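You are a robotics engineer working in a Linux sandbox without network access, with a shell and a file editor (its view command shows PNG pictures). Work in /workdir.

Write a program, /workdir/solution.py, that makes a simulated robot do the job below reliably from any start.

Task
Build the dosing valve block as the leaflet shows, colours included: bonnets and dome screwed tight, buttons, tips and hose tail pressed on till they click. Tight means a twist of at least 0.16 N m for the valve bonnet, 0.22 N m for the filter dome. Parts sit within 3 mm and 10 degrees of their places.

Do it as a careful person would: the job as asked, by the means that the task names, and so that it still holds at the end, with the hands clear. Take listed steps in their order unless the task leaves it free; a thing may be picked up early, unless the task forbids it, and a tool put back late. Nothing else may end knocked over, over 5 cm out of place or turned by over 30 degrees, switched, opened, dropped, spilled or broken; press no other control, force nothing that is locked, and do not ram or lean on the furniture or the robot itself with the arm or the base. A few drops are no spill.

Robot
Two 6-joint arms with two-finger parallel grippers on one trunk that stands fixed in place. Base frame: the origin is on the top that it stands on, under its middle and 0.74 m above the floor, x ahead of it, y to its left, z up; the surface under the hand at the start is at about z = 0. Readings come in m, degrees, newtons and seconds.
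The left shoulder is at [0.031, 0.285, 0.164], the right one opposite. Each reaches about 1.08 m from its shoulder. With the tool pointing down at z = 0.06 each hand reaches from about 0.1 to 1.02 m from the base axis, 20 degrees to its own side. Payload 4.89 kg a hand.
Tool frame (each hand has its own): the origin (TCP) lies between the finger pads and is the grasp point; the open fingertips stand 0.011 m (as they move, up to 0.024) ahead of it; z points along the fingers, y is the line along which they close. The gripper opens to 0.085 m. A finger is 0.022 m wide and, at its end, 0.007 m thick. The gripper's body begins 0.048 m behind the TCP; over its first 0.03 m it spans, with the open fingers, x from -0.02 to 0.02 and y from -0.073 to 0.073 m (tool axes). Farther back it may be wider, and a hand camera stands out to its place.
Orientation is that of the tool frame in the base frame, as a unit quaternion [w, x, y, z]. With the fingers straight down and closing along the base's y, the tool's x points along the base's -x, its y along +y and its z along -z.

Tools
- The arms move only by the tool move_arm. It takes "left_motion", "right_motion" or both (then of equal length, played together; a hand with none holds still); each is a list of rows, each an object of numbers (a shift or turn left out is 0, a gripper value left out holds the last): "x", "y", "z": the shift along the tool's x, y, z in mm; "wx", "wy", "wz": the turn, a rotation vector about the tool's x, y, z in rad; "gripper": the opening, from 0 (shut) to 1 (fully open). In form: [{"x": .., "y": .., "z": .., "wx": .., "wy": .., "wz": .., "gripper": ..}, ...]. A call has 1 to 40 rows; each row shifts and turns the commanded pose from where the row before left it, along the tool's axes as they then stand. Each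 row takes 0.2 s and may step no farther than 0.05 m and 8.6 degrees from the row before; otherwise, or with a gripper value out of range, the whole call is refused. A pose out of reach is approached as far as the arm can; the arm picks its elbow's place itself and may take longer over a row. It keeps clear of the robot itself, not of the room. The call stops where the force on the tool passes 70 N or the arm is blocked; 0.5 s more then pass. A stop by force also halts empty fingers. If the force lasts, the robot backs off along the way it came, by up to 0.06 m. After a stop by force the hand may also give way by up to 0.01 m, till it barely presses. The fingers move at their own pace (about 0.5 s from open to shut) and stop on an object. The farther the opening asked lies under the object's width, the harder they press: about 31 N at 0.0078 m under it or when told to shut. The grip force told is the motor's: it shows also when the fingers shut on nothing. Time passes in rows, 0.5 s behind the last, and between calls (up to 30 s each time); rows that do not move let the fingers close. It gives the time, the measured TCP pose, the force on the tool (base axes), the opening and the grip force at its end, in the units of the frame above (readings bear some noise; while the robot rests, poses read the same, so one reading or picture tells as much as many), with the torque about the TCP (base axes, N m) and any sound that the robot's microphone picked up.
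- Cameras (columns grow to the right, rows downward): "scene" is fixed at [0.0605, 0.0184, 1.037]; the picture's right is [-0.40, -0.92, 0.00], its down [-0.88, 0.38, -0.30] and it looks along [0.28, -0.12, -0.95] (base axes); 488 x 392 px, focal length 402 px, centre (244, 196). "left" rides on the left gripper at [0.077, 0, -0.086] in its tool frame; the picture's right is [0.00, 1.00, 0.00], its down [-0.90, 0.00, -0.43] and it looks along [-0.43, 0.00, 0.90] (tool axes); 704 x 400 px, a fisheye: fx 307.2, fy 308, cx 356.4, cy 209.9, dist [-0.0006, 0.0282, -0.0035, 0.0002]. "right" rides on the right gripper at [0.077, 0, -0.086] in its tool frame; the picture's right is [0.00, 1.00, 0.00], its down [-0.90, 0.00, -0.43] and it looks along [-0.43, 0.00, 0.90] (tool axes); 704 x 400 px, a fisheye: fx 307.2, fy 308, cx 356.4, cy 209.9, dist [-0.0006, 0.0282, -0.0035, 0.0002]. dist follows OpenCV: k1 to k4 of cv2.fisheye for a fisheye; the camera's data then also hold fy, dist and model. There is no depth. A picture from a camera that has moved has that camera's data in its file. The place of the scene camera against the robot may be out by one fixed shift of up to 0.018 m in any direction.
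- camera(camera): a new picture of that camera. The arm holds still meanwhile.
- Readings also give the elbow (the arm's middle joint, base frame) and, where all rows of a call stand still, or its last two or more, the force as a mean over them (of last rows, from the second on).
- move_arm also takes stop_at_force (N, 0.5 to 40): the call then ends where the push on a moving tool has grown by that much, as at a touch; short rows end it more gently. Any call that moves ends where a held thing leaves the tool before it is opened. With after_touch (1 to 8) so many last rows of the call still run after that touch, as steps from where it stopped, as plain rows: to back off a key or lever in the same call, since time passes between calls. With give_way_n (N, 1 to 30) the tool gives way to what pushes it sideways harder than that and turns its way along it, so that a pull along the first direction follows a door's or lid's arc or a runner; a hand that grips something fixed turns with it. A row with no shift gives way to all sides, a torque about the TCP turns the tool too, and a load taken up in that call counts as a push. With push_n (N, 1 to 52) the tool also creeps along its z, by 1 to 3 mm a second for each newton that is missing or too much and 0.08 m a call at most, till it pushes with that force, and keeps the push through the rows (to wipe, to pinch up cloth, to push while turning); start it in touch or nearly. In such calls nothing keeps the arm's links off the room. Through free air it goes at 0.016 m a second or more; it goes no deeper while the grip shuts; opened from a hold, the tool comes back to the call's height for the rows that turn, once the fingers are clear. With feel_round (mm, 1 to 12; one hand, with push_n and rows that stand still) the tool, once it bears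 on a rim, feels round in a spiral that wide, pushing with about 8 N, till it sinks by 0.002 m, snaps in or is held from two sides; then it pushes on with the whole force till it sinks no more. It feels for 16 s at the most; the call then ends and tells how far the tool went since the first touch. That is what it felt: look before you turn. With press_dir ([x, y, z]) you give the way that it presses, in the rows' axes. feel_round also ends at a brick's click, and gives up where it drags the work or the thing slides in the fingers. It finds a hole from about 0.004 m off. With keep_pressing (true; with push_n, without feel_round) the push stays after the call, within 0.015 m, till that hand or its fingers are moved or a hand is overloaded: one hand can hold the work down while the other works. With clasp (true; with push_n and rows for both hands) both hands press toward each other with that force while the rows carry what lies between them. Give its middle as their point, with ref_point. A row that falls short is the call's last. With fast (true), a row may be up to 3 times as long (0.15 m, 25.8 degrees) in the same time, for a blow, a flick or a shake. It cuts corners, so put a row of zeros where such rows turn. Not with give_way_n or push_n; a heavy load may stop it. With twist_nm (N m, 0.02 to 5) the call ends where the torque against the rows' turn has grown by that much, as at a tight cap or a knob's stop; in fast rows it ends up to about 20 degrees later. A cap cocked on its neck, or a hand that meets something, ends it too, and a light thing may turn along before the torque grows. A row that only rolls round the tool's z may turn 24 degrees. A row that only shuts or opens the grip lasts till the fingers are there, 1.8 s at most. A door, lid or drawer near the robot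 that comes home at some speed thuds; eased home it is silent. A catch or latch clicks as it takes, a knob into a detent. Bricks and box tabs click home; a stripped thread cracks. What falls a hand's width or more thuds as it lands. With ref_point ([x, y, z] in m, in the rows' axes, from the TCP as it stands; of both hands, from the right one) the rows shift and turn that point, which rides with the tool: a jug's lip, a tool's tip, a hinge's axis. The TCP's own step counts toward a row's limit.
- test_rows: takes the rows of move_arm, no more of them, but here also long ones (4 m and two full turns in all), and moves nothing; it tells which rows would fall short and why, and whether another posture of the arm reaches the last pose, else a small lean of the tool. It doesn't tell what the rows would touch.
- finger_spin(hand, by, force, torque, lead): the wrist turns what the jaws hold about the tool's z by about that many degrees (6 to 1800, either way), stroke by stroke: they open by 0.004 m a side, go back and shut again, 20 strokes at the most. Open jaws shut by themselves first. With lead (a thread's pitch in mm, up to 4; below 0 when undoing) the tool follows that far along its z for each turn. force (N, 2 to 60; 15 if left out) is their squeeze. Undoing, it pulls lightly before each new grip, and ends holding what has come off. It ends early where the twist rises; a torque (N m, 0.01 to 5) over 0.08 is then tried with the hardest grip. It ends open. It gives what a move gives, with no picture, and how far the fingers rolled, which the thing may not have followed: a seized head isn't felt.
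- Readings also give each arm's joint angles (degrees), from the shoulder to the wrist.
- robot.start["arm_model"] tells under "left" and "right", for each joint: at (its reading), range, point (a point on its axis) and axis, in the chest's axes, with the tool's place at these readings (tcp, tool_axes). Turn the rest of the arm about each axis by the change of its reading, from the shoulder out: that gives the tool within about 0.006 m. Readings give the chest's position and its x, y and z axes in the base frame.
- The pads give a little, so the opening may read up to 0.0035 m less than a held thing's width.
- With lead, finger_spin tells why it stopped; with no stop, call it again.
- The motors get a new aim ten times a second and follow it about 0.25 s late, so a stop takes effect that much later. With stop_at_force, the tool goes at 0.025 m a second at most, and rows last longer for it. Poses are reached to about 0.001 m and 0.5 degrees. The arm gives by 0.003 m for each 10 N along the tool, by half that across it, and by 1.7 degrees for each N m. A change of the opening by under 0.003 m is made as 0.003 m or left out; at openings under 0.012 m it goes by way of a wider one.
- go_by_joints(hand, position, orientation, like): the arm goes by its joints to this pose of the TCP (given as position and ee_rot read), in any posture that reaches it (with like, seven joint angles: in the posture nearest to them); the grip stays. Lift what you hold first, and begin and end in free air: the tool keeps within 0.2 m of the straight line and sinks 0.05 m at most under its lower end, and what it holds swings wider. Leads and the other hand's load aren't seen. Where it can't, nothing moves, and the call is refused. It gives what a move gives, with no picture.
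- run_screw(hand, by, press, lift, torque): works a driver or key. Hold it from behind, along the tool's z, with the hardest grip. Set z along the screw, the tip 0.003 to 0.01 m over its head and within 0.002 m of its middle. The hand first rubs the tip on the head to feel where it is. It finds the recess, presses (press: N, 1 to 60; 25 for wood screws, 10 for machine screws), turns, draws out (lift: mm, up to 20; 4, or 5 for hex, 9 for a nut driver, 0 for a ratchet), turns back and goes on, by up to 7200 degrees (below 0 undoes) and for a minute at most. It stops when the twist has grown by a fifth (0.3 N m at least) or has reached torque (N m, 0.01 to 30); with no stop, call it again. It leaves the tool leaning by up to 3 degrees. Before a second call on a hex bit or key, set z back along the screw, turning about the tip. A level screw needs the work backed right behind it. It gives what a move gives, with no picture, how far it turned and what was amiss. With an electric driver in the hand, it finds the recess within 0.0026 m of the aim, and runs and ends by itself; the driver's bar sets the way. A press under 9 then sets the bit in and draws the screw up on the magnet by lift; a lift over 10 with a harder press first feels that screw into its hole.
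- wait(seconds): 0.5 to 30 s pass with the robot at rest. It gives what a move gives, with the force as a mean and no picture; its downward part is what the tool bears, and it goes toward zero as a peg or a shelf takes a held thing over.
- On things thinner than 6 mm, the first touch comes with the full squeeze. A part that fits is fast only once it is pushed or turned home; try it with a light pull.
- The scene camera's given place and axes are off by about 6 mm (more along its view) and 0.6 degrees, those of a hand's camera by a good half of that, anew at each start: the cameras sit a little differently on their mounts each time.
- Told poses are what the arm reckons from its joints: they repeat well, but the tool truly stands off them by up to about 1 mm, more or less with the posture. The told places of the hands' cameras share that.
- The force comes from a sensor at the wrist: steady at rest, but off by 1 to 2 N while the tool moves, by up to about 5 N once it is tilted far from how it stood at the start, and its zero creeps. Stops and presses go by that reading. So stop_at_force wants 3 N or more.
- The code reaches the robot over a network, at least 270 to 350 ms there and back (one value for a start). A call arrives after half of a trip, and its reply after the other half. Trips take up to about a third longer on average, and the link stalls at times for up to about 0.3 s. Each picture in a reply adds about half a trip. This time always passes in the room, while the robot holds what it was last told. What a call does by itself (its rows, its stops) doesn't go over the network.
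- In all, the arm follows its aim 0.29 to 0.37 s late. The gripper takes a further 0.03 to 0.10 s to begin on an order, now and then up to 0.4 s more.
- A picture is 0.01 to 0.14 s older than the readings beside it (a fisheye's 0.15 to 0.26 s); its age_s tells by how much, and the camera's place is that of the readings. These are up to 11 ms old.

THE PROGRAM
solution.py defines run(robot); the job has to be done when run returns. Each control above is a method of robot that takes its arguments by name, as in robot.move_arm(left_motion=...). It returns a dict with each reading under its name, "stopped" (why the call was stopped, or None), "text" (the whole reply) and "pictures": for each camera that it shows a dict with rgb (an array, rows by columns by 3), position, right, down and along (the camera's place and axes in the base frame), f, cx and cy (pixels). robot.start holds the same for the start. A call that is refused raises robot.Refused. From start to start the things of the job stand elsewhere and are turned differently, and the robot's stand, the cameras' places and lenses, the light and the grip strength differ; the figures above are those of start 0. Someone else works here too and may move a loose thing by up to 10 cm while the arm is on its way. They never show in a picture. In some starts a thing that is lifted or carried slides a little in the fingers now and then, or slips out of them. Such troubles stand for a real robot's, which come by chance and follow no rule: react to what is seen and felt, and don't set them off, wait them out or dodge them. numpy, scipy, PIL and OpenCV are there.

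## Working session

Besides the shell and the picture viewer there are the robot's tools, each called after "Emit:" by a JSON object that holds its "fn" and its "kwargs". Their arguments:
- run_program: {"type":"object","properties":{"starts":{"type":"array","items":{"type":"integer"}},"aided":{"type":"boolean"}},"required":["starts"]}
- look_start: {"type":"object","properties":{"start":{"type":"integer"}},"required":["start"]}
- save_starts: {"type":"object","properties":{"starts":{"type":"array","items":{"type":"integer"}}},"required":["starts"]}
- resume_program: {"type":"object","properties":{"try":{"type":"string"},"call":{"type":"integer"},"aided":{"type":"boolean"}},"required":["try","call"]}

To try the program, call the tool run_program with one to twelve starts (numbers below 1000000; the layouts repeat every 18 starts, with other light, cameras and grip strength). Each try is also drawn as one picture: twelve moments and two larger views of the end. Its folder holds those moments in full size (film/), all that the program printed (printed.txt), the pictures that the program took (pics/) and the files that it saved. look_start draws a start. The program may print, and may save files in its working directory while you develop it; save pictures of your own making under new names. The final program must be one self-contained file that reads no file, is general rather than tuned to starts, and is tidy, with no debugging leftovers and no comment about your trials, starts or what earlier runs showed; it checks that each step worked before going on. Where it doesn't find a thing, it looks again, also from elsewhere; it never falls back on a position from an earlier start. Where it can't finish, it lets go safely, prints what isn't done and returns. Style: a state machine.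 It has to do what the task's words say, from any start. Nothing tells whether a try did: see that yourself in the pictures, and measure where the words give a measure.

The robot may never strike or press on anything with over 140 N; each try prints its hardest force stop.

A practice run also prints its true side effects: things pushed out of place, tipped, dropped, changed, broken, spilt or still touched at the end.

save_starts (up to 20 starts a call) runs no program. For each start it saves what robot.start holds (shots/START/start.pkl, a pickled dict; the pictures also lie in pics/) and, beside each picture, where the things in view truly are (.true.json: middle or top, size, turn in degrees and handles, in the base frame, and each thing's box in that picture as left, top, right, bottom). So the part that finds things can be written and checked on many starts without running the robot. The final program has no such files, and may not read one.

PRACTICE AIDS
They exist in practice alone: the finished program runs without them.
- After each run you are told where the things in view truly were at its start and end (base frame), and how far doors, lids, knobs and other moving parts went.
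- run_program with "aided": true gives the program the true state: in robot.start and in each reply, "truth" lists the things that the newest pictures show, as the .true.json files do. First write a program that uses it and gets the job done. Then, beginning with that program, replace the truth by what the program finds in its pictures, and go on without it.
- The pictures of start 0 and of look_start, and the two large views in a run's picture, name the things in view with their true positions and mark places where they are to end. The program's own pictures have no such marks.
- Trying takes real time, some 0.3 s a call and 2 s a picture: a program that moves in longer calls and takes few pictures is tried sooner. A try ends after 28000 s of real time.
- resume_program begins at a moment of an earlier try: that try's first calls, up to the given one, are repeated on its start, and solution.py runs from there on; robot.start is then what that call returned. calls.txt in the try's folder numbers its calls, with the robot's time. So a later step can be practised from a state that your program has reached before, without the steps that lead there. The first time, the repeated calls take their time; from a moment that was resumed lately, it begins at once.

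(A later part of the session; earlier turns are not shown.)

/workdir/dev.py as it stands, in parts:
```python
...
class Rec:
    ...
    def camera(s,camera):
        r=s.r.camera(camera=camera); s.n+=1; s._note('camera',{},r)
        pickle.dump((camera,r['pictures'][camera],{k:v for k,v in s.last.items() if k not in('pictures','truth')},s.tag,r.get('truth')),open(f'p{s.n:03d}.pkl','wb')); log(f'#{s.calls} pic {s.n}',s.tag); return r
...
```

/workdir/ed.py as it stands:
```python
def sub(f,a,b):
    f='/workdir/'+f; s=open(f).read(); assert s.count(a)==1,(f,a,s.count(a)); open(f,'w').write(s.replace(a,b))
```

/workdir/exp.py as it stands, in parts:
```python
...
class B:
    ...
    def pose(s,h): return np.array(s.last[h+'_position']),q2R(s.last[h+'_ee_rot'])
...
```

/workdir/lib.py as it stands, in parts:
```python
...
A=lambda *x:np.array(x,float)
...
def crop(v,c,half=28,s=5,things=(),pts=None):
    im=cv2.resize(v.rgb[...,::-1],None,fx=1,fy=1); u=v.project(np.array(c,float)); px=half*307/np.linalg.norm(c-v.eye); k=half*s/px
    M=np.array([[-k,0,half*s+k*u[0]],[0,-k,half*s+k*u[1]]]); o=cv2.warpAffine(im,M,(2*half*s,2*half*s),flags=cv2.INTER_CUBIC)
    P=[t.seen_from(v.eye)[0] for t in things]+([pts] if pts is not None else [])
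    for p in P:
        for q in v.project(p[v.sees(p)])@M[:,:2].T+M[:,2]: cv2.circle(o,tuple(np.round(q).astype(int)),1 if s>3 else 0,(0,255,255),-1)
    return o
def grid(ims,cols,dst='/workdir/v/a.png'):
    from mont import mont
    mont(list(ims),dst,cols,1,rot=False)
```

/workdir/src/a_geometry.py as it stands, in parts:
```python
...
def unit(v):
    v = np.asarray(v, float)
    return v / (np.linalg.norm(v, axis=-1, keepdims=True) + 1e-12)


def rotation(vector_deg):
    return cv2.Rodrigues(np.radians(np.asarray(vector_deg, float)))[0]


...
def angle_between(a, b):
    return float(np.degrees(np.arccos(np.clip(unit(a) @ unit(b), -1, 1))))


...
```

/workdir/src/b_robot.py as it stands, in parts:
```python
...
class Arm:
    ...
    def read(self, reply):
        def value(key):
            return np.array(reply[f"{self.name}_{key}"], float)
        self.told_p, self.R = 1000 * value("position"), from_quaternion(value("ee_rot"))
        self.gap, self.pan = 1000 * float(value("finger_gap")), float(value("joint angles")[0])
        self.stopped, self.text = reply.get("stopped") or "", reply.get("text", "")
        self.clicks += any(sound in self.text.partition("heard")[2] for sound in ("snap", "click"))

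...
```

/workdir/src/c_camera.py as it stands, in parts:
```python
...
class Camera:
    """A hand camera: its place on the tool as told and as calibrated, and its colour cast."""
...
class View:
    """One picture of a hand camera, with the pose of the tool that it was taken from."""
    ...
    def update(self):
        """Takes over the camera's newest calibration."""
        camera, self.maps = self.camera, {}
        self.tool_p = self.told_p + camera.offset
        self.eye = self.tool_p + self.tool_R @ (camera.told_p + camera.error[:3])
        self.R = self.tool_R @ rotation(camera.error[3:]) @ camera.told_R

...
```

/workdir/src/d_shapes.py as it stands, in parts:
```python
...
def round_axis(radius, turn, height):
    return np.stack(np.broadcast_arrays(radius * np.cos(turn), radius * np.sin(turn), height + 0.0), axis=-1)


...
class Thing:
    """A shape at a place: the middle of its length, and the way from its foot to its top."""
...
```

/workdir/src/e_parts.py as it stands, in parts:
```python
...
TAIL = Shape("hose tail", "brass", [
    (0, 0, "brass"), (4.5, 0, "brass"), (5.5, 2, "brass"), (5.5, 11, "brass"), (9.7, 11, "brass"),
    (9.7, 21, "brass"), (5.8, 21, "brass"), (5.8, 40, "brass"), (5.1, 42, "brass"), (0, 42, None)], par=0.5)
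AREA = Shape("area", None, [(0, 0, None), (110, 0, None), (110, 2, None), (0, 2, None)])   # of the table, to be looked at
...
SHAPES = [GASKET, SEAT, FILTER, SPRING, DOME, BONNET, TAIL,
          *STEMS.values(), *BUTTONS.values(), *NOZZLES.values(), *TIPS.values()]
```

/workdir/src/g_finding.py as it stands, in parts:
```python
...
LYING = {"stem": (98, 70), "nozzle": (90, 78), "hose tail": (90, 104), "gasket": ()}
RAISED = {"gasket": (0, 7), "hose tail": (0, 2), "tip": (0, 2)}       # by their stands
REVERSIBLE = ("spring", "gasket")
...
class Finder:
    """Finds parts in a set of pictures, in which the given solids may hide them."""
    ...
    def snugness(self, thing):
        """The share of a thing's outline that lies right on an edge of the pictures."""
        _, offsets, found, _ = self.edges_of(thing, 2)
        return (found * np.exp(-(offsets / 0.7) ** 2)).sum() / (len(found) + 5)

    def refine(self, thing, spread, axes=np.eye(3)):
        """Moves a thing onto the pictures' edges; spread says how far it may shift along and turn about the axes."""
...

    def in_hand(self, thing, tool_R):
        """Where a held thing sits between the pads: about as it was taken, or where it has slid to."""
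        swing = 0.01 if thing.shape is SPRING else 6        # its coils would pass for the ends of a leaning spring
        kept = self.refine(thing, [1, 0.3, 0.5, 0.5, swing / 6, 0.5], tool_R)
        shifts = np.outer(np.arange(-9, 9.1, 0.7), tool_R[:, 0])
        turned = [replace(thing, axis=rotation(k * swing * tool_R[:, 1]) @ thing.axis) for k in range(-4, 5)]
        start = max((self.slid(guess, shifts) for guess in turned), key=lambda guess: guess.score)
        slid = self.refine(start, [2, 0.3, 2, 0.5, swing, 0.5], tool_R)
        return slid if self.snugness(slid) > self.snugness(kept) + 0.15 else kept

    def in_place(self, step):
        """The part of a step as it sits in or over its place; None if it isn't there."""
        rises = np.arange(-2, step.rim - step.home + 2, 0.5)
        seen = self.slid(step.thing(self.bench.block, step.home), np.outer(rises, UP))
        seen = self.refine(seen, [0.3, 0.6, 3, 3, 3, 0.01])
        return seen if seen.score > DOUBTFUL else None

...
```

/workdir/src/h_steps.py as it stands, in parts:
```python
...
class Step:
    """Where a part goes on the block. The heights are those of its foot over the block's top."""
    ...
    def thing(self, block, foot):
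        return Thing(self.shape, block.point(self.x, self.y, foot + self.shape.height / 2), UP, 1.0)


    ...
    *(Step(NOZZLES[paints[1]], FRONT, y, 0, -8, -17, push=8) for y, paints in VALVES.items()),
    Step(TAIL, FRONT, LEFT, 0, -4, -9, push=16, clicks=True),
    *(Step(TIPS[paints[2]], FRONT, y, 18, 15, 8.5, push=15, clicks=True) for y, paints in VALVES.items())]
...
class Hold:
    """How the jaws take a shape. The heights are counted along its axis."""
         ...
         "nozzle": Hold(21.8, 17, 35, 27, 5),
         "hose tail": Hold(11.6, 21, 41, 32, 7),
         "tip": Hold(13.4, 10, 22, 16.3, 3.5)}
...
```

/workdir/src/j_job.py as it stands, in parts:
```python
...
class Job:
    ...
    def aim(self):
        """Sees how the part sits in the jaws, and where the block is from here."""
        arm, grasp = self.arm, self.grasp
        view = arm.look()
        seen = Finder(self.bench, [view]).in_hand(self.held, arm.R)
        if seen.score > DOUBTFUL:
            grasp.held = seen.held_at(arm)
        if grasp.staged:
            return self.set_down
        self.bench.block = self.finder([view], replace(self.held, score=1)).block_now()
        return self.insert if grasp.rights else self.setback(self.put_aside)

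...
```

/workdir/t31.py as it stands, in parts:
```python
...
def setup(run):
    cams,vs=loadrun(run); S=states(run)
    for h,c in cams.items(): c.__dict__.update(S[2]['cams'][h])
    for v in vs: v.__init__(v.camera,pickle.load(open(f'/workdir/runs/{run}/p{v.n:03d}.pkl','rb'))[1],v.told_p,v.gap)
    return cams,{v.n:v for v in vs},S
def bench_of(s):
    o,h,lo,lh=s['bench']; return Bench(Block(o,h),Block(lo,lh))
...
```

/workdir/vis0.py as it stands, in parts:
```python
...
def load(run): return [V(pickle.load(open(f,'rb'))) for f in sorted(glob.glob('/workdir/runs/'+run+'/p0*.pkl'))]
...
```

View /workdir/v/a.png

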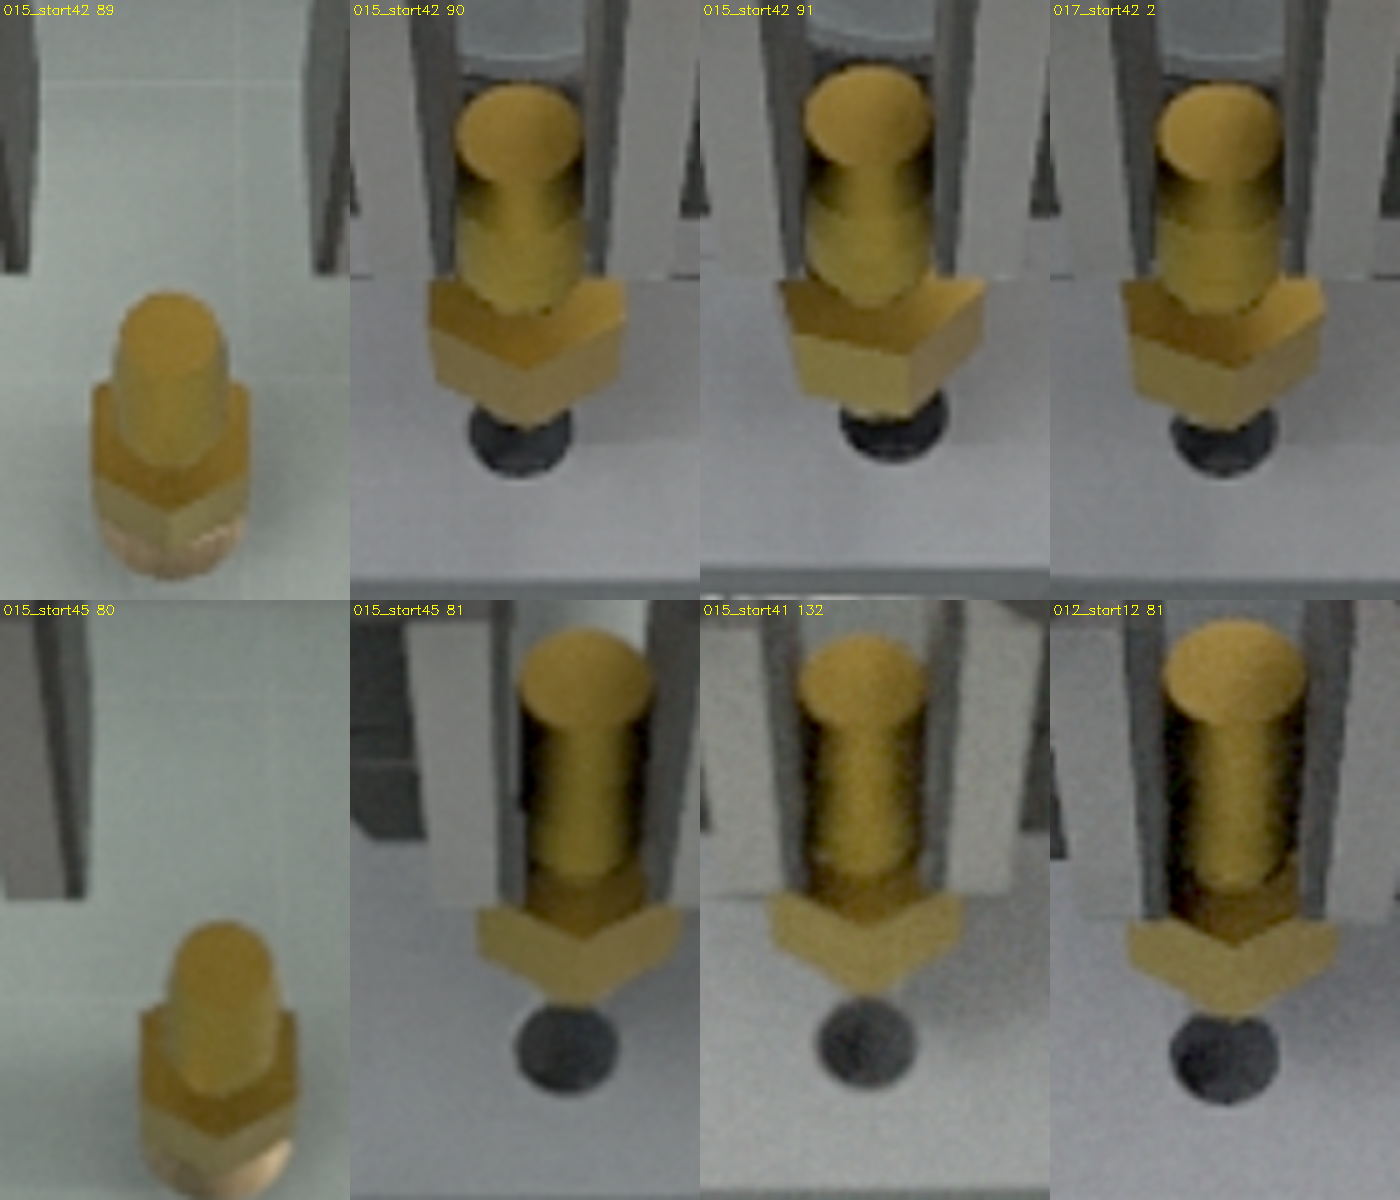

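```bash
cd /workdir && export OMP_NUM_THREADS=1; cat lib.py; cat t31.py; ls t*.py | tr '\n' ' '; ls runs | grep -E '^01[0-5]' | tr '\n' ' '
```

```text
import glob,pickle,json,os,time,sys
SRC=''.join(open(f).read() for f in sorted(glob.glob('/workdir/src/*.py')))
exec(compile(SRC,'SRC','exec'))
np.set_printoptions(suppress=True,linewidth=200,precision=2)
A=lambda *x:np.array(x,float)
def loadrun(run):
    d=f'/workdir/runs/{run}/'; k=int(run.split('start')[1]); cams={}; vs=[]
    for f in sorted(glob.glob(d+'p[0-9]*.pkl')):
        rec=pickle.load(open(f,'rb')); h,pic,r=rec[:3]
        if h not in cams:
            c=Camera.__new__(Camera); c.told_R=about_y(-25.47)@about_z(90); c.told_p=A(77,0,-86); c.error=np.zeros(6); c.offset=np.zeros(3); c.white=np.full(3,4.8); cams[h]=c
        v=View(cams[h],pic,1000*np.array(r[h+'_position']),1000*r[h+'_finger_gap']); v.tag=rec[3] if len(rec)>3 else ''; v.truth=rec[4] if len(rec)>4 else None; v.h=h; v.n=int(f[-7:-4]); vs.append(v)
    return cams,vs
def crop(v,c,half=28,s=5,things=(),pts=None):
    im=cv2.resize(v.rgb[...,::-1],None,fx=1,fy=1); u=v.project(np.array(c,float)); px=half*307/np.linalg.norm(c-v.eye); k=half*s/px
    M=np.array([[-k,0,half*s+k*u[0]],[0,-k,half*s+k*u[1]]]); o=cv2.warpAffine(im,M,(2*half*s,2*half*s),flags=cv2.INTER_CUBIC)
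    P=[t.seen_from(v.eye)[0] for t in things]+([pts] if pts is not None else [])
    for p in P:
        for q in v.project(p[v.sees(p)])@M[:,:2].T+M[:,2]: cv2.circle(o,tuple(np.round(q).astype(int)),1 if s>3 else 0,(0,255,255),-1)
    return o
def grid(ims,cols,dst='/workdir/v/a.png'):
    from mont import mont
    mont(list(ims),dst,cols,1,rot=False)
from lib import *
def states(run):
    f=open(f'/workdir/runs/{run}/states.pk','rb'); out=[]
    while True:
        try: out.append(pickle.load(f))
        except EOFError: return out
def setup(run):
    cams,vs=loadrun(run); S=states(run)
    for h,c in cams.items(): c.__dict__.update(S[2]['cams'][h])
    for v in vs: v.__init__(v.camera,pickle.load(open(f'/workdir/runs/{run}/p{v.n:03d}.pkl','rb'))[1],v.told_p,v.gap)
    return cams,{v.n:v for v in vs},S
def bench_of(s):
    o,h,lo,lh=s['bench']; return Bench(Block(o,h),Block(lo,lh))
if __name__=='__main__':
  for run in sys.argv[1:]:
    cams,V,S=setup(run)
    for s in S:
        if s['state']=='check':
            b=bench_of(s); k=s['progress']; v=V[s['pic']+1]
            for kk in [k]+[j for j in range(k+1,18) if STEPS[j].place==STEPS[k].place][:1]:
                F=Finder(b,[v],[t.thing(b.block,t.home) for t in STEPS[:kk] if STEPS.index(t)<=k]+b.block.marks); st=STEPS[kk]
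                r=F.slid(st.thing(b.block,st.home),np.outer(np.arange(-2,st.rim-st.home+2,.5),UP)); r=F.refine(r,[.3,.6,3,3,3,.01])
                print('   ABSENT' if kk>k else '',st,(r.centre-st.thing(b.block,st.home).centre).round(1),'l%.1f s%.2f snug %.2f'%(r.lean,r.score,F.snugness(r)),end='')
            print()
t1.py t10.py t11.py t12.py t13.py t14.py t15.py t16.py t17.py t18.py t19.py t2.py t20.py t21.py t22.py t23.py t24.py t25.py t26.py t3.py t30.py t31.py t32.py t33.py t34.py t35.py t36.py t37.py t38.py t39.py t4.py t40.py t41.py t42.py t43.py t44.py t45.py t46.py t47.py t48.py t5.py t6.py t7.py t8.py t9.py 010_start10 010_start14 010_start5 010_start6 010_start8 011_start10 011_start11 011_start12 011_start14 011_start5 011_start6 011_start7 011_start8 012_start10 012_start11 012_start12 012_start13 012_start14 012_start15 012_start16 012_start4 012_start5 012_start6 012_start7 012_start8 013_start4 014_start19 014_start35 015_start36 015_start38 015_start40 015_start41 015_start42 015_start43 015_start44 015_start45 015_start46 015_start47 015_start49 015_start50 
```

```bash
cd /workdir && export OMP_NUM_THREADS=1; cat > t49.py <<'E'
"""collect aim pictures: nominal held, true centre"""
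from t31 import *
KEY={'seat':'seat','stem':'stem','spring':'spring','nozzle':'nozzle','filter':'inlet filter','gasket':'gasket','bonnet':'bonnet','button':'button','tip':'tip','dome':'dome','hose tail':'tail'}
out=[]
for d in sorted(glob.glob('runs/01[125]_*')):
    run=d[5:]
    try: cams,V,S=setup(run)
    except Exception as e: print(run,'skip',e); continue
    for i,s in enumerate(S):
        if s['state']!='aim' or not s['held'] or S[i-1]['state']!='carry' or S[i-2]['state']!='pick' or s['pic']+1 not in V: continue
        v=V[s['pic']+1]; k,c,a,_=s['held']; sh=SHAPES[k]; nom=v.tool_R@c+v.tool_p
        ts=[1000*np.array(t['centre']) for t in v.truth or [] if KEY[sh.name] in t['name'] or (sh.name=='dome' and 'bowl' in t['name'] and 'gasket' not in t['name'])]
        t=min(ts,key=lambda t:np.linalg.norm(t-nom),default=None)
        if t is not None and np.linalg.norm(t-nom)>25: t=None
        v.maps={}; out.append(dict(run=run,n=v.n,view=v,k=k,c=c,a=a,bench=s['bench'],true=t))
        if t is not None and np.linalg.norm(t-nom)>2.6:
            print(run,v.n,sh.name,'tool',((t-nom)@v.tool_R).round(1),'grav',(-UP@v.tool_R).round(2),'axis',a.round(2),'gap %.1f'%v.gap)
print(len(out),sum(o['true'] is not None for o in out))
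for o in out: v=o.pop('view'); o['v']=dict(v.__dict__,camera=v.camera.__dict__)
pickle.dump(out,open('aims.pk','wb'))
E
python3 t49.py; ls -la aims.pk
```

```text
012_start10 24 gasket tool [ 0.4 -0.7 -2.9] grav [0.01 0.   1.  ] axis [ 0. -0. -1.] gap 8.4
012_start10 115 tip tool [ 1.7  0.1 -2.2] grav [-0.01 -0.    1.  ] axis [-1.   -0.   -0.01] gap 13.7
012_start11 69 bonnet tool [-2.9  0.5  3.5] grav [-0.86  0.    0.5 ] axis [ 0.87  0.   -0.5 ] gap 38.1
012_start12 46 spring tool [-2.3  1.  -2. ] grav [ 0. -0.  1.] axis [-0. -0. -1.] gap 14.4
012_start12 60 bonnet tool [-6.2  0.3  4. ] grav [0.51 0.   0.86] axis [-0.51  0.   -0.86] gap 38.9
012_start13 75 gasket tool [ 0.1 -0.1 -6.3] grav [-0.09 -0.    1.  ] axis [ 0.09 -0.   -1.  ] gap 8.4
015_start43 46 stem tool [ 0.6  0.6 -2.5] grav [-0.3   0.    0.95] axis [ 0.95 -0.    0.3 ] gap 7.9
015_start47 24 gasket tool [ 0.1  0.3 -2.6] grav [-0.  0.  1.] axis [-0. -0. -1.] gap 8.3
442 406
-rw-r--r-- 1 agent agent 374945805 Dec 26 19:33 aims.pk
```

```bash
cd /workdir && export OMP_NUM_THREADS=1; cat > t50.py <<'E'
from t31 import *
# which runs have a tail that is not upright at the start?
for k in range(18):
    seen=set()
    for f in glob.glob(f'shots/{k}/**/*.true.json',recursive=True):
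        j=json.load(open(f)); j=j if isinstance(j,list) else j.get('things',j)
        for t in j:
            if 'tail' in t['name']: seen.add((tuple(t['centre']),t.get('tilt'),tuple(t['size'])))
    print(k,seen)
ims=[]
for run,ns,foot in [('015_start41',[133],(372.4,-5,31)),('015_start47',[87,88],(255,-35,9)),('015_start47',[91],(372.5,-5,31))]:
    cams,V,S=setup(run)
    for n in ns:
        v=V[n]; f=A(*foot); pts=np.vstack([round_axis(r,np.arange(0,6.3,.2),z)+f for r,z in((5.5,46),(9.7,24),(9.7,12))])
        ims+= [crop(v,f+28*UP,30,6),crop(v,f+28*UP,30,6,pts=pts)]
grid(ims,4)
E
python3 t50.py
```

```text
0 set()
1 set()
2 set()
3 set()
4 set()
5 set()
6 set()
7 set()
8 set()
9 set()
10 set()
11 set()
12 set()
13 set()
14 set()
15 set()
16 set()
17 set()
```

View /workdir/v/a.png

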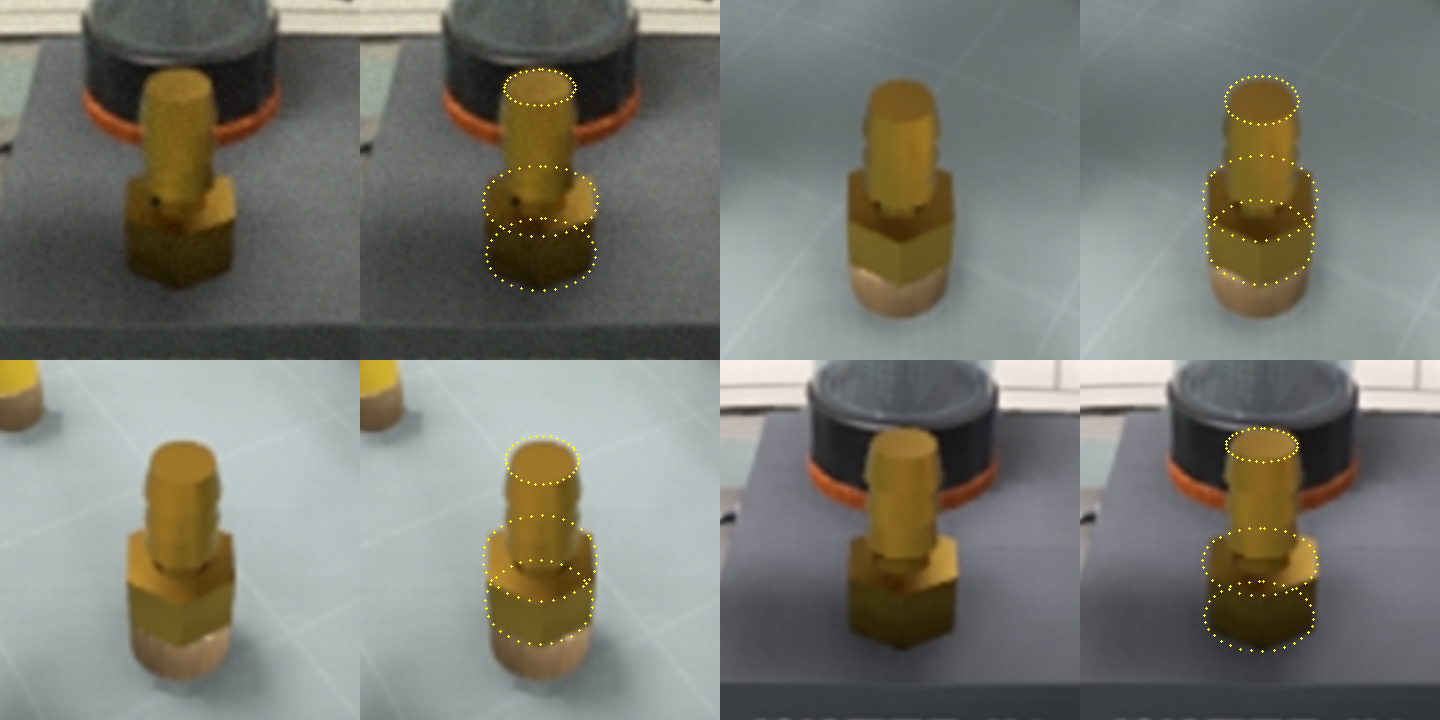

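```bash
cd /workdir && export OMP_NUM_THREADS=1; cat > t51.py <<'E'
import pickle,glob,collections,numpy as np
D=collections.defaultdict(collections.Counter)
for f in glob.glob('runs/015_start4[1-4]/p*.pkl'):
    for t in pickle.load(open(f,'rb'))[4] or []:
        if t.get('tilt',0)==0: D[t['name']][(tuple(np.round(1000*np.array(t['size'])).astype(int).tolist()),tuple(np.round(1000*np.array(t.get('foot_top_z',[0]))).astype(int).tolist()))]+=1
for k,v in D.items(): print(k,[a for a,_ in v.most_common(3)])
E
python3 t51.py
```

```text
Traceback (most recent call last):
  File "/workdir/t51.py", line 5, in <module>
    if t.get('tilt',0)==0: D[t['name']][(tuple(np.round(1000*np.array(t['size'])).astype(int).tolist()),tuple(np.round(1000*np.array(t.get('foot_top_z',[0]))).astype(int).tolist()))]+=1
                                                                      ~^^^^^^^^
KeyError: 'size'
```

```bash
cd /workdir && export OMP_NUM_THREADS=1; sed -i "s/if t.get('tilt',0)==0:/if t.get('tilt',0)==0 and 'size' in t:/" t51.py; python3 t51.py
```

```text
valve seat [((22, 22, 14), (53, 67)), ((22, 22, 14), (9, 23)), ((22, 22, 14), (0, 14))]
blue valve stem [((20, 20, 72), (43, 115)), ((20, 20, 72), (9, 81)), ((20, 20, 72), (89, 161))]
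valve spring [((15, 15, 20), (9, 29)), ((15, 15, 20), (73, 93)), ((15, 15, 20), (137, 157))]
white nozzle [((22, 22, 35), (9, 44)), ((22, 22, 35), (26, 61)), ((22, 22, 35), (65, 100))]
red valve stem [((20, 20, 72), (43, 115)), ((20, 20, 72), (9, 81)), ((20, 20, 72), (89, 161))]
black nozzle [((22, 22, 35), (9, 44)), ((22, 22, 35), (26, 61))]
inlet filter [((20, 20, 42), (53, 95)), ((20, 20, 42), (9, 51)), ((20, 20, 42), (83, 125))]
bowl gasket [((43, 43, 5), (43, 48)), ((43, 43, 5), (16, 21))]
blue valve button [((26, 26, 15), (9, 24)), ((26, 26, 15), (106, 121)), ((26, 26, 15), (136, 151))]
yellow metering tip [((14, 14, 30), (11, 41)), ((14, 14, 30), (51, 81)), ((14, 14, 30), (84, 114))]
valve bonnet [((39, 39, 52), (9, 61)), ((39, 39, 52), (45, 97)), ((39, 39, 52), (137, 190))]
red valve button [((26, 26, 15), (9, 24)), ((26, 26, 15), (106, 121)), ((26, 26, 15), (136, 151))]
filter dome [((42, 42, 56), (48, 104)), ((42, 42, 56), (9, 65))]
hose tail [((18, 21, 46), (9, 55)), ((18, 21, 46), (31, 77)), ((18, 21, 46), (62, 108))]
valve block [((300, 115, 52), (9, 61))]
purple metering tip [((14, 14, 30), (51, 81)), ((14, 14, 30), (84, 114))]
```

```bash
cd /workdir && export OMP_NUM_THREADS=1; cat > e1.py <<'E'
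from ed import sub
sub('src/e_parts.py','''    (0, 0, "brass"), (4.5, 0, "brass"), (5.5, 2, "brass"), (5.5, 11, "brass"), (9.7, 11, "brass"),
    (9.7, 21, "brass"), (5.8, 21, "brass"), (5.8, 40, "brass"), (5.1, 42, "brass"), (0, 42, None)], par=0.5)''',
'''    (0, 0, "brass"), (4.5, 0, "brass"), (5.5, 2, "brass"), (5.5, 12, "brass"), (9.6, 12, "brass"),
    (9.6, 24, "brass"), (5.7, 24, "brass"), (5.7, 42, "brass"), (5, 46, "brass"), (0, 46, None)], par=0.5)''')
sub('src/h_steps.py','Step(TAIL, FRONT, LEFT, 0, -4, -9, push=16','Step(TAIL, FRONT, LEFT, 0, -7, -12, push=16')
sub('src/h_steps.py','Hold(11.6, 21, 41, 32, 7)','Hold(11.6, 24, 45, 35, 7)')
sub('src/g_finding.py','"hose tail": (0, 2), ','')
sub('src/g_finding.py','''    def in_hand(self, thing, tool_R):
        """Where a held thing sits between the pads: about as it was taken, or where it has slid to."""
''','''    def in_hand(self, thing, tool_R, was_up):
        """Where a held thing sits between the pads: about as it was taken, or where it has slid down to.

        was_up is the direction that pointed up when it was taken.
        """
''')
sub('src/g_finding.py','''        shifts = np.outer(np.arange(-9, 9.1, 0.7), tool_R[:, 0])
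''','''        shifts = np.vstack([np.outer(np.arange(-14, 5, 0.8), unit(up)) for up in (UP, UP + was_up, was_up)])
''')
sub('src/j_job.py','in_hand(self.held, arm.R)','in_hand(self.held, arm.R, arm.R @ grasp.pose.R[2])')
E
python3 e1.py
cat > t52.py <<'E'
from t31 import *
D=pickle.load(open('aims.pk','rb')); S=[float(a) for a in sys.argv[1].split(',')]; only=sys.argv[2:] 
R={}
for o in D:
    sh=SHAPES[o['k']]
    if only and sh.name not in only: continue
    v=View.__new__(View); v.__dict__.update(o['v']); c=Camera.__new__(Camera); c.__dict__.update(v.camera); v.camera=c; v.maps={}
    b=bench_of(o); nom=Thing(sh,v.tool_R@o['c']+v.tool_p,v.tool_R@o['a'])
    if sh is TAIL: nom.centre=nom.centre-1.5*nom.axis
    F=Finder(b,[v])
    for s in S:
        r=F.in_hand(replace(nom,centre=nom.centre+s*UP),v.tool_R,UP)
        ref=nom.centre; e=(r.centre-ref); lat=np.linalg.norm(e[:2])
        et=None if o['true'] is None else r.centre-o['true']
        R.setdefault((sh.name,s),[]).append((lat,abs(e[2]),r.score,F.snugness(r)))
        if (lat>1.8 or abs(e[2])>2.5) and (et is None or np.linalg.norm(et)>2): print(o['run'],o['n'],sh.name,s,(e@v.tool_R).round(1),'true',None if et is None else (et@v.tool_R).round(1),'s%.2f snug%.2f'%(r.score,F.snugness(r)))
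for k,a in sorted(R.items()):
    a=np.array(a); print(k,len(a),'lat med %.2f p90 %.2f | z med %.2f p90 %.2f | s %.2f snug %.2f'%(*np.percentile(a[:,0],[50,90]),*np.percentile(a[:,1],[50,90]),*np.median(a[:,2:],axis=0)))
E
time python3 t52.py 0,4,9 > o52.txt; grep -c true o52.txt; grep -v true o52.txt; grep true o52.txt | awk '{print $3,$4}' | sort | uniq -c
```

```text
280
('bonnet', 0.0) 70 lat med 0.25 p90 1.24 | z med 0.16 p90 1.00 | s 1.09 snug 0.57
('bonnet', 4.0) 70 lat med 0.46 p90 1.40 | z med 0.84 p90 1.60 | s 1.10 snug 0.60
('bonnet', 9.0) 70 lat med 0.51 p90 1.39 | z med 0.80 p90 1.47 | s 1.10 snug 0.60
('button', 0.0) 42 lat med 0.24 p90 0.51 | z med 0.10 p90 0.27 | s 1.07 snug 0.67
('button', 4.0) 42 lat med 0.28 p90 0.55 | z med 0.73 p90 1.37 | s 1.07 snug 0.70
('button', 9.0) 42 lat med 0.30 p90 0.56 | z med 0.70 p90 1.36 | s 1.07 snug 0.70
('dome', 0.0) 21 lat med 0.11 p90 0.31 | z med 0.07 p90 0.10 | s 1.22 snug 0.53
('dome', 4.0) 21 lat med 0.27 p90 0.46 | z med 3.88 p90 4.01 | s 0.95 snug 0.40
('dome', 9.0) 21 lat med 0.25 p90 0.80 | z med 0.98 p90 9.11 | s 0.98 snug 0.47
('filter', 0.0) 23 lat med 0.15 p90 0.35 | z med 0.05 p90 0.11 | s 0.75 snug 0.61
('filter', 4.0) 23 lat med 0.16 p90 0.31 | z med 0.35 p90 3.20 | s 0.73 snug 0.62
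('filter', 9.0) 23 lat med 0.16 p90 0.37 | z med 0.27 p90 0.67 | s 0.74 snug 0.62
('gasket', 0.0) 32 lat med 0.33 p90 0.70 | z med 0.13 p90 0.20 | s 1.18 snug 0.44
('gasket', 4.0) 32 lat med 0.33 p90 1.11 | z med 0.97 p90 3.78 | s 1.15 snug 0.43
('gasket', 9.0) 32 lat med 0.18 p90 0.36 | z med 0.92 p90 2.04 | s 1.19 snug 0.49
('hose tail', 0.0) 21 lat med 0.31 p90 0.66 | z med 0.04 p90 0.10 | s 1.33 snug 0.47
('hose tail', 4.0) 21 lat med 0.40 p90 1.24 | z med 1.09 p90 3.88 | s 1.27 snug 0.44
('hose tail', 9.0) 21 lat med 0.26 p90 0.51 | z med 0.59 p90 1.28 | s 1.33 snug 0.48
('nozzle', 0.0) 42 lat med 0.23 p90 0.48 | z med 0.04 p90 0.09 | s 0.79 snug 0.49
('nozzle', 4.0) 42 lat med 0.56 p90 1.34 | z med 0.51 p90 3.76 | s 0.76 snug 0.52
('nozzle', 9.0) 42 lat med 0.45 p90 0.78 | z med 0.56 p90 0.94 | s 0.77 snug 0.53
('seat', 0.0) 48 lat med 0.15 p90 0.38 | z med 0.06 p90 0.09 | s 0.88 snug 0.49
('seat', 4.0) 48 lat med 0.19 p90 1.27 | z med 0.51 p90 3.99 | s 0.88 snug 0.51
('seat', 9.0) 48 lat med 0.18 p90 0.35 | z med 0.49 p90 1.79 | s 0.89 snug 0.52
('spring', 0.0) 43 lat med 0.42 p90 0.67 | z med 0.05 p90 0.13 | s 1.26 snug 0.42
('spring', 4.0) 43 lat med 0.28 p90 0.53 | z med 3.98 p90 4.08 | s 0.84 snug 0.39
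('spring', 9.0) 43 lat med 0.30 p90 0.63 | z med 8.99 p90 9.08 | s 0.71 snug 0.38
('stem', 0.0) 43 lat med 0.24 p90 0.58 | z med 0.04 p90 0.10 | s 0.92 snug 0.58
('stem', 4.0) 43 lat med 0.65 p90 1.43 | z med 3.84 p90 3.99 | s 0.77 snug 0.55
('stem', 9.0) 43 lat med 0.19 p90 0.41 | z med 8.97 p90 9.02 | s 0.28 snug 0.38
('tip', 0.0) 57 lat med 0.27 p90 0.57 | z med 0.09 p90 0.38 | s 0.91 snug 0.46
('tip', 4.0) 57 lat med 0.25 p90 1.07 | z med 3.11 p90 4.09 | s 0.72 snug 0.43
('tip', 9.0) 57 lat med 0.23 p90 0.47 | z med 0.70 p90 9.05 | s 0.81 snug 0.44
      4 bonnet 4.0
      2 bonnet 9.0
      2 button 4.0
      2 button 9.0
     12 dome 4.0
     10 dome 9.0
      3 filter 4.0
      2 filter 9.0
     11 gasket 4.0
      2 gasket 9.0
     13 hose tail
      9 nozzle 4.0
      2 nozzle 9.0
      9 seat 4.0
      5 seat 9.0
      1 spring 0.0
     38 spring 4.0
     34 spring 9.0
     34 stem 4.0
     37 stem 9.0
     29 tip 4.0
     19 tip 9.0
real	0m38.740s
user	0m34.732s
sys	0m4.193s
```

```bash
cd /workdir && export OMP_NUM_THREADS=1; cat > t53.py <<'E'
from t31 import *
D=pickle.load(open('aims.pk','rb'))
def both(self,thing,tool_R,was_up=UP):
    swing = 0.01 if thing.shape is SPRING else 6
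    kept = self.refine(thing, [1, 0.3, 0.5, 0.5, swing / 6, 0.5], tool_R)
    shifts = np.vstack([np.outer(np.arange(-14, 5, 0.8), unit(up)) for up in (UP,)])
    turned = [replace(thing, axis=rotation(k * swing * tool_R[:, 1]) @ thing.axis) for k in range(-4, 5)]
    start = max((self.slid(guess, shifts) for guess in turned), key=lambda guess: guess.score-0.004*angle_between(guess.axis,thing.axis))
    slid = self.refine(start, [1, 0.3, 1, 0.5, swing/2, 0.5], tool_R)
    return kept,slid
R=[]
for o in D:
    sh=SHAPES[o['k']]
    v=View.__new__(View); v.__dict__.update(o['v']); c=Camera.__new__(Camera); c.__dict__.update(v.camera); v.camera=c; v.maps={}
    b=bench_of(o); nom=Thing(sh,v.tool_R@o['c']+v.tool_p,v.tool_R@o['a'])
    if sh is TAIL: nom.centre=nom.centre-1.5*nom.axis
    if o['true'] is not None and np.linalg.norm(o['true']-nom.centre)>2.6: continue
    F=Finder(b,[v])
    for s in (0,4,9):
        k,r=both(F,replace(nom,centre=nom.centre+s*UP),v.tool_R)
        R.append((sh.name,s,o['run'],o['n'],np.linalg.norm(r.centre-nom.centre),angle_between(r.axis,nom.axis),r.score-k.score,F.snugness(r)-F.snugness(k)))
pickle.dump(R,open('o53.pk','wb'))
for name in sorted({r[0] for r in R}):
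    for s in (0,4,9):
        a=np.array([r[4:] for r in R if r[0]==name and r[1]==s]); good=(a[:,0]<2)&(a[:,1]<4); m=a[:,2]+2*a[:,3]
        print(name,s,'good',good.sum(),'/',len(a),'gain good',np.percentile(m[good],[5,25,50,95]).round(2) if good.any() else '', 'bad',np.sort(m[~good])[::-1][:6].round(2))
E
time python3 t53.py
```

```text
bonnet 0 good 64 / 68 gain good [-0.02  0.04  0.09  0.35] bad [ 0.28  0.2   0.1  -0.23]
bonnet 4 good 65 / 68 gain good [0.56 0.86 1.01 1.27] bad [1.11 0.89 0.74]
bonnet 9 good 66 / 68 gain good [0.92 1.25 1.35 1.66] bad [1.21 1.04]
button 0 good 27 / 42 gain good [-0.02  0.01  0.04  0.26] bad [ 0.35  0.12  0.05  0.01  0.01 -0.  ]
button 4 good 26 / 42 gain good [0.48 0.68 0.77 1.7 ] bad [0.99 0.96 0.94 0.88 0.88 0.87]
button 9 good 27 / 42 gain good [0.97 1.28 1.47 1.89] bad [1.69 1.34 1.29 1.28 1.26 1.19]
dome 0 good 16 / 21 gain good [-0.43 -0.05  0.02  0.1 ] bad [ 1.14 -0.13 -0.36 -0.48 -0.65]
dome 4 good 10 / 21 gain good [0.46 0.59 0.62 0.73] bad [0.6  0.49 0.4  0.37 0.37 0.25]
dome 9 good 9 / 21 gain good [0.73 0.81 0.82 0.95] bad [0.66 0.55 0.55 0.46 0.43 0.24]
filter 0 good 21 / 23 gain good [-0.05 -0.01  0.01  0.05] bad [-0.26 -0.28]
filter 4 good 21 / 23 gain good [0.64 0.78 0.88 1.11] bad [0.14 0.05]
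filter 9 good 21 / 23 gain good [0.89 1.04 1.13 1.67] bad [0.84 0.41]
gasket 0 good 28 / 29 gain good [-0.02  0.01  0.03  0.11] bad [-0.07]
gasket 4 good 28 / 29 gain good [0.14 0.32 0.98 1.21] bad [0.78]
gasket 9 good 27 / 29 gain good [1.41 1.48 1.58 1.81] bad [1.3  1.19]
hose tail 0 good 20 / 21 gain good [-0.08  0.    0.04  0.12] bad [0.85]
hose tail 4 good 20 / 21 gain good [0.26 0.34 0.43 0.85] bad [0.92]
hose tail 9 good 20 / 21 gain good [1.21 1.35 1.45 1.59] bad [1.28]
nozzle 0 good 42 / 42 gain good [-0.06 -0.01  0.01  0.1 ] bad []
nozzle 4 good 42 / 42 gain good [0.34 0.53 0.72 1.37] bad []
nozzle 9 good 41 / 42 gain good [0.89 0.99 1.09 1.4 ] bad [1.17]
seat 0 good 37 / 48 gain good [-0.04 -0.01  0.01  0.13] bad [0.34 0.28 0.27 0.24 0.14 0.14]
seat 4 good 35 / 48 gain good [0.28 0.43 0.9  1.32] bad [1.36 1.34 1.25 1.21 1.2  1.03]
seat 9 good 35 / 48 gain good [0.99 1.16 1.27 1.59] bad [1.51 1.44 1.4  1.38 1.32 1.3 ]
spring 0 good 37 / 42 gain good [-0.1  -0.03  0.    0.16] bad [ 0.59  0.45  0.34  0.14 -0.12]
spring 4 good 37 / 42 gain good [0.15 0.5  0.61 1.19] bad [0.6  0.22 0.14 0.09 0.02]
spring 9 good 37 / 42 gain good [0.29 0.57 0.83 1.39] bad [0.94 0.71 0.7  0.54 0.52]
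stem 0 good 30 / 42 gain good [-0.03 -0.01  0.01  0.07] bad [ 0.01  0.01 -0.02 -0.04 -0.11 -0.12]
stem 4 good 30 / 42 gain good [0.1  0.19 0.69 0.97] bad [0.75 0.58 0.55 0.51 0.28 0.25]
stem 9 good 21 / 42 gain good [0.87 0.99 1.08 1.36] bad [1.31 1.02 0.94 0.93 0.91 0.79]
tip 0 good 37 / 56 gain good [-0.06 -0.02  0.01  0.13] bad [0.57 0.43 0.31 0.27 0.22 0.21]
tip 4 good 43 / 56 gain good [0.13 0.58 0.89 1.32] bad [1.41 1.32 1.32 1.15 1.1  1.1 ]
tip 9 good 39 / 56 gain good [0.78 1.   1.19 1.61] bad [1.46 1.41 1.29 1.25 1.2  1.18]
real	0m36.671s
user	0m32.006s
sys	0m4.806s
```

```bash
cd /workdir && export OMP_NUM_THREADS=1; python3 - <<'E'
s=open('src/g_finding.py').read()
a=s.index('        swing = 0.01 if thing.shape is SPRING'); b=s.index('    def in_place')
s=s[:a]+'''        swing = 0.01 if thing.shape is SPRING else 1        # its coils would pass for the ends of a leaning spring
        shifts = np.vstack([np.outer(np.arange(-14, 5, 0.8), unit(up)) for up in (UP, UP + was_up, was_up)])
        turned = [replace(thing, axis=rotation(angle * swing * tool_R[:, 1]) @ thing.axis) for angle in range(-24, 25, 6)]
        swung = max((self.slid(guess, shifts) for guess in turned), key=lambda guess: guess.score)
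        matches = [(self.refine(thing, [1, 0.3, 0.5, 0.5, swing, 0.5], tool_R), 0),
                   (self.refine(self.slid(thing, shifts), [1, 0.3, 1, 0.5, swing, 0.5], tool_R), 0.25),
                   (self.refine(swung, [2, 0.3, 2, 0.5, 6 * swing, 0.5], tool_R), 0.6)]
        return max(matches, key=lambda match: match[0].score + 2 * self.snugness(match[0]) - match[1])[0]

'''+s[b:]
open('src/g_finding.py','w').write(s)
E
sed -i 's/if (lat>1.8 or abs(e\[2\])>2.5) and (et is None or np.linalg.norm(et)>2): print(o\[.run.\],o\[.n.\],sh.name,s,/if (lat>1.5 or abs(e[2])>2.5 or angle_between(r.axis,nom.axis)>4) and (s==0 or et is None or np.linalg.norm(et)>2): print(o["run"],o["n"],sh.name.replace(" ","_"),s,"ang%.0f"%angle_between(r.axis,nom.axis),/' t52.py
time python3 t52.py 0,4,9 > o52.txt; grep -v true o52.txt; grep true o52.txt | awk '{print $3,$4}' | sort | uniq -c | tr '\n' ';' | tr -s ' '; echo; grep ' 0.0 ang' o52.txt
```

```text
('bonnet', 0.0) 70 lat med 0.22 p90 0.75 | z med 0.16 p90 0.72 | s 1.09 snug 0.54
('bonnet', 4.0) 70 lat med 0.31 p90 0.92 | z med 0.56 p90 1.13 | s 1.10 snug 0.58
('bonnet', 9.0) 70 lat med 0.34 p90 0.96 | z med 0.59 p90 1.18 | s 1.10 snug 0.58
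('button', 0.0) 42 lat med 0.22 p90 0.48 | z med 0.10 p90 0.25 | s 1.07 snug 0.67
('button', 4.0) 42 lat med 0.16 p90 0.31 | z med 0.67 p90 1.34 | s 1.07 snug 0.70
('button', 9.0) 42 lat med 0.17 p90 0.33 | z med 0.72 p90 1.37 | s 1.07 snug 0.69
('dome', 0.0) 21 lat med 0.11 p90 0.26 | z med 0.07 p90 0.14 | s 1.22 snug 0.53
('dome', 4.0) 21 lat med 0.27 p90 0.46 | z med 1.36 p90 3.99 | s 1.16 snug 0.47
('dome', 9.0) 21 lat med 0.32 p90 0.80 | z med 0.98 p90 9.14 | s 1.16 snug 0.47
('filter', 0.0) 23 lat med 0.15 p90 0.35 | z med 0.05 p90 0.11 | s 0.75 snug 0.61
('filter', 4.0) 23 lat med 0.19 p90 0.29 | z med 0.26 p90 0.89 | s 0.74 snug 0.62
('filter', 9.0) 23 lat med 0.13 p90 0.30 | z med 0.16 p90 0.64 | s 0.75 snug 0.61
('gasket', 0.0) 32 lat med 0.28 p90 0.63 | z med 0.15 p90 0.21 | s 1.18 snug 0.44
('gasket', 4.0) 32 lat med 0.18 p90 1.11 | z med 0.67 p90 3.76 | s 1.19 snug 0.44
('gasket', 9.0) 32 lat med 0.14 p90 0.28 | z med 0.73 p90 2.02 | s 1.19 snug 0.46
('hose tail', 0.0) 21 lat med 0.31 p90 0.66 | z med 0.04 p90 0.10 | s 1.33 snug 0.47
('hose tail', 4.0) 21 lat med 0.17 p90 1.19 | z med 0.84 p90 3.83 | s 1.33 snug 0.42
('hose tail', 9.0) 21 lat med 0.15 p90 0.30 | z med 0.95 p90 1.09 | s 1.36 snug 0.44
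('nozzle', 0.0) 42 lat med 0.23 p90 0.44 | z med 0.04 p90 0.09 | s 0.79 snug 0.49
('nozzle', 4.0) 42 lat med 0.21 p90 0.38 | z med 0.21 p90 0.53 | s 0.78 snug 0.48
('nozzle', 9.0) 42 lat med 0.19 p90 0.34 | z med 0.31 p90 0.48 | s 0.79 snug 0.49
('seat', 0.0) 48 lat med 0.14 p90 0.38 | z med 0.06 p90 0.09 | s 0.88 snug 0.48
('seat', 4.0) 48 lat med 0.12 p90 0.28 | z med 0.41 p90 0.71 | s 0.88 snug 0.49
('seat', 9.0) 48 lat med 0.10 p90 0.22 | z med 0.36 p90 0.95 | s 0.88 snug 0.50
('spring', 0.0) 43 lat med 0.42 p90 0.66 | z med 0.06 p90 0.16 | s 1.26 snug 0.43
('spring', 4.0) 43 lat med 0.22 p90 0.41 | z med 0.64 p90 3.96 | s 1.22 snug 0.44
('spring', 9.0) 43 lat med 0.21 p90 0.43 | z med 0.61 p90 2.85 | s 1.24 snug 0.44
('stem', 0.0) 43 lat med 0.24 p90 0.58 | z med 0.04 p90 0.10 | s 0.92 snug 0.58
('stem', 4.0) 43 lat med 0.25 p90 1.43 | z med 0.45 p90 3.85 | s 0.87 snug 0.58
('stem', 9.0) 43 lat med 0.19 p90 0.30 | z med 0.47 p90 0.85 | s 0.91 snug 0.59
('tip', 0.0) 57 lat med 0.26 p90 0.57 | z med 0.09 p90 0.29 | s 0.91 snug 0.45
('tip', 4.0) 57 lat med 0.16 p90 0.33 | z med 0.47 p90 1.73 | s 0.90 snug 0.46
('tip', 9.0) 57 lat med 0.15 p90 0.25 | z med 0.51 p90 1.29 | s 0.90 snug 0.46
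 2 bonnet 0.0; 1 bonnet 4.0; 2 bonnet 9.0; 1 button 4.0; 1 dome 0.0; 9 dome 4.0; 9 dome 9.0; 1 gasket 0.0; 5 gasket 4.0; 1 gasket 9.0; 1 hose_tail 0.0; 5 hose_tail 4.0; 1 hose_tail 9.0; 2 nozzle 4.0; 2 seat 4.0; 2 seat 9.0; 3 spring 0.0; 8 spring 4.0; 4 spring 9.0; 16 stem 4.0; 1 stem 9.0; 5 tip 4.0;
012_start10 24 gasket 0.0 ang0 [ 0.1 -0.1 -2.8] true [-0.2  0.7  0.1] s1.14 snug0.42
012_start11 69 bonnet 0.0 ang1 [-2.1 -0.1  1.9] true [ 0.9 -0.6 -1.6] s0.00 snug0.53
012_start12 46 spring 0.0 ang0 [-0.1 -0.1 -4. ] true [ 2.2 -1.1 -2. ] s1.97 snug0.46
012_start15 46 spring 0.0 ang0 [-0.2  0.1 -2.7] true [-0.1 -0.1 -1. ] s0.95 snug0.53
012_start7 64 bonnet 0.0 ang0 [-1.2 -0.1  1.4] true [-1.  -0.3  1.1] s1.17 snug0.62
015_start40 49 spring 0.0 ang0 [ 0.  -0.  -3.4] true [ 0.3 -0.4 -1.2] s1.19 snug0.32
015_start41 99 dome 0.0 ang0 [-0.2  0.1 -3.5] true None s1.19 snug0.48
015_start42 90 hose_tail 0.0 ang1 [-0.  -0.   9.5] true None s1.30 snug0.47
real	0m46.869s
user	0m43.210s
sys	0m3.794s
```

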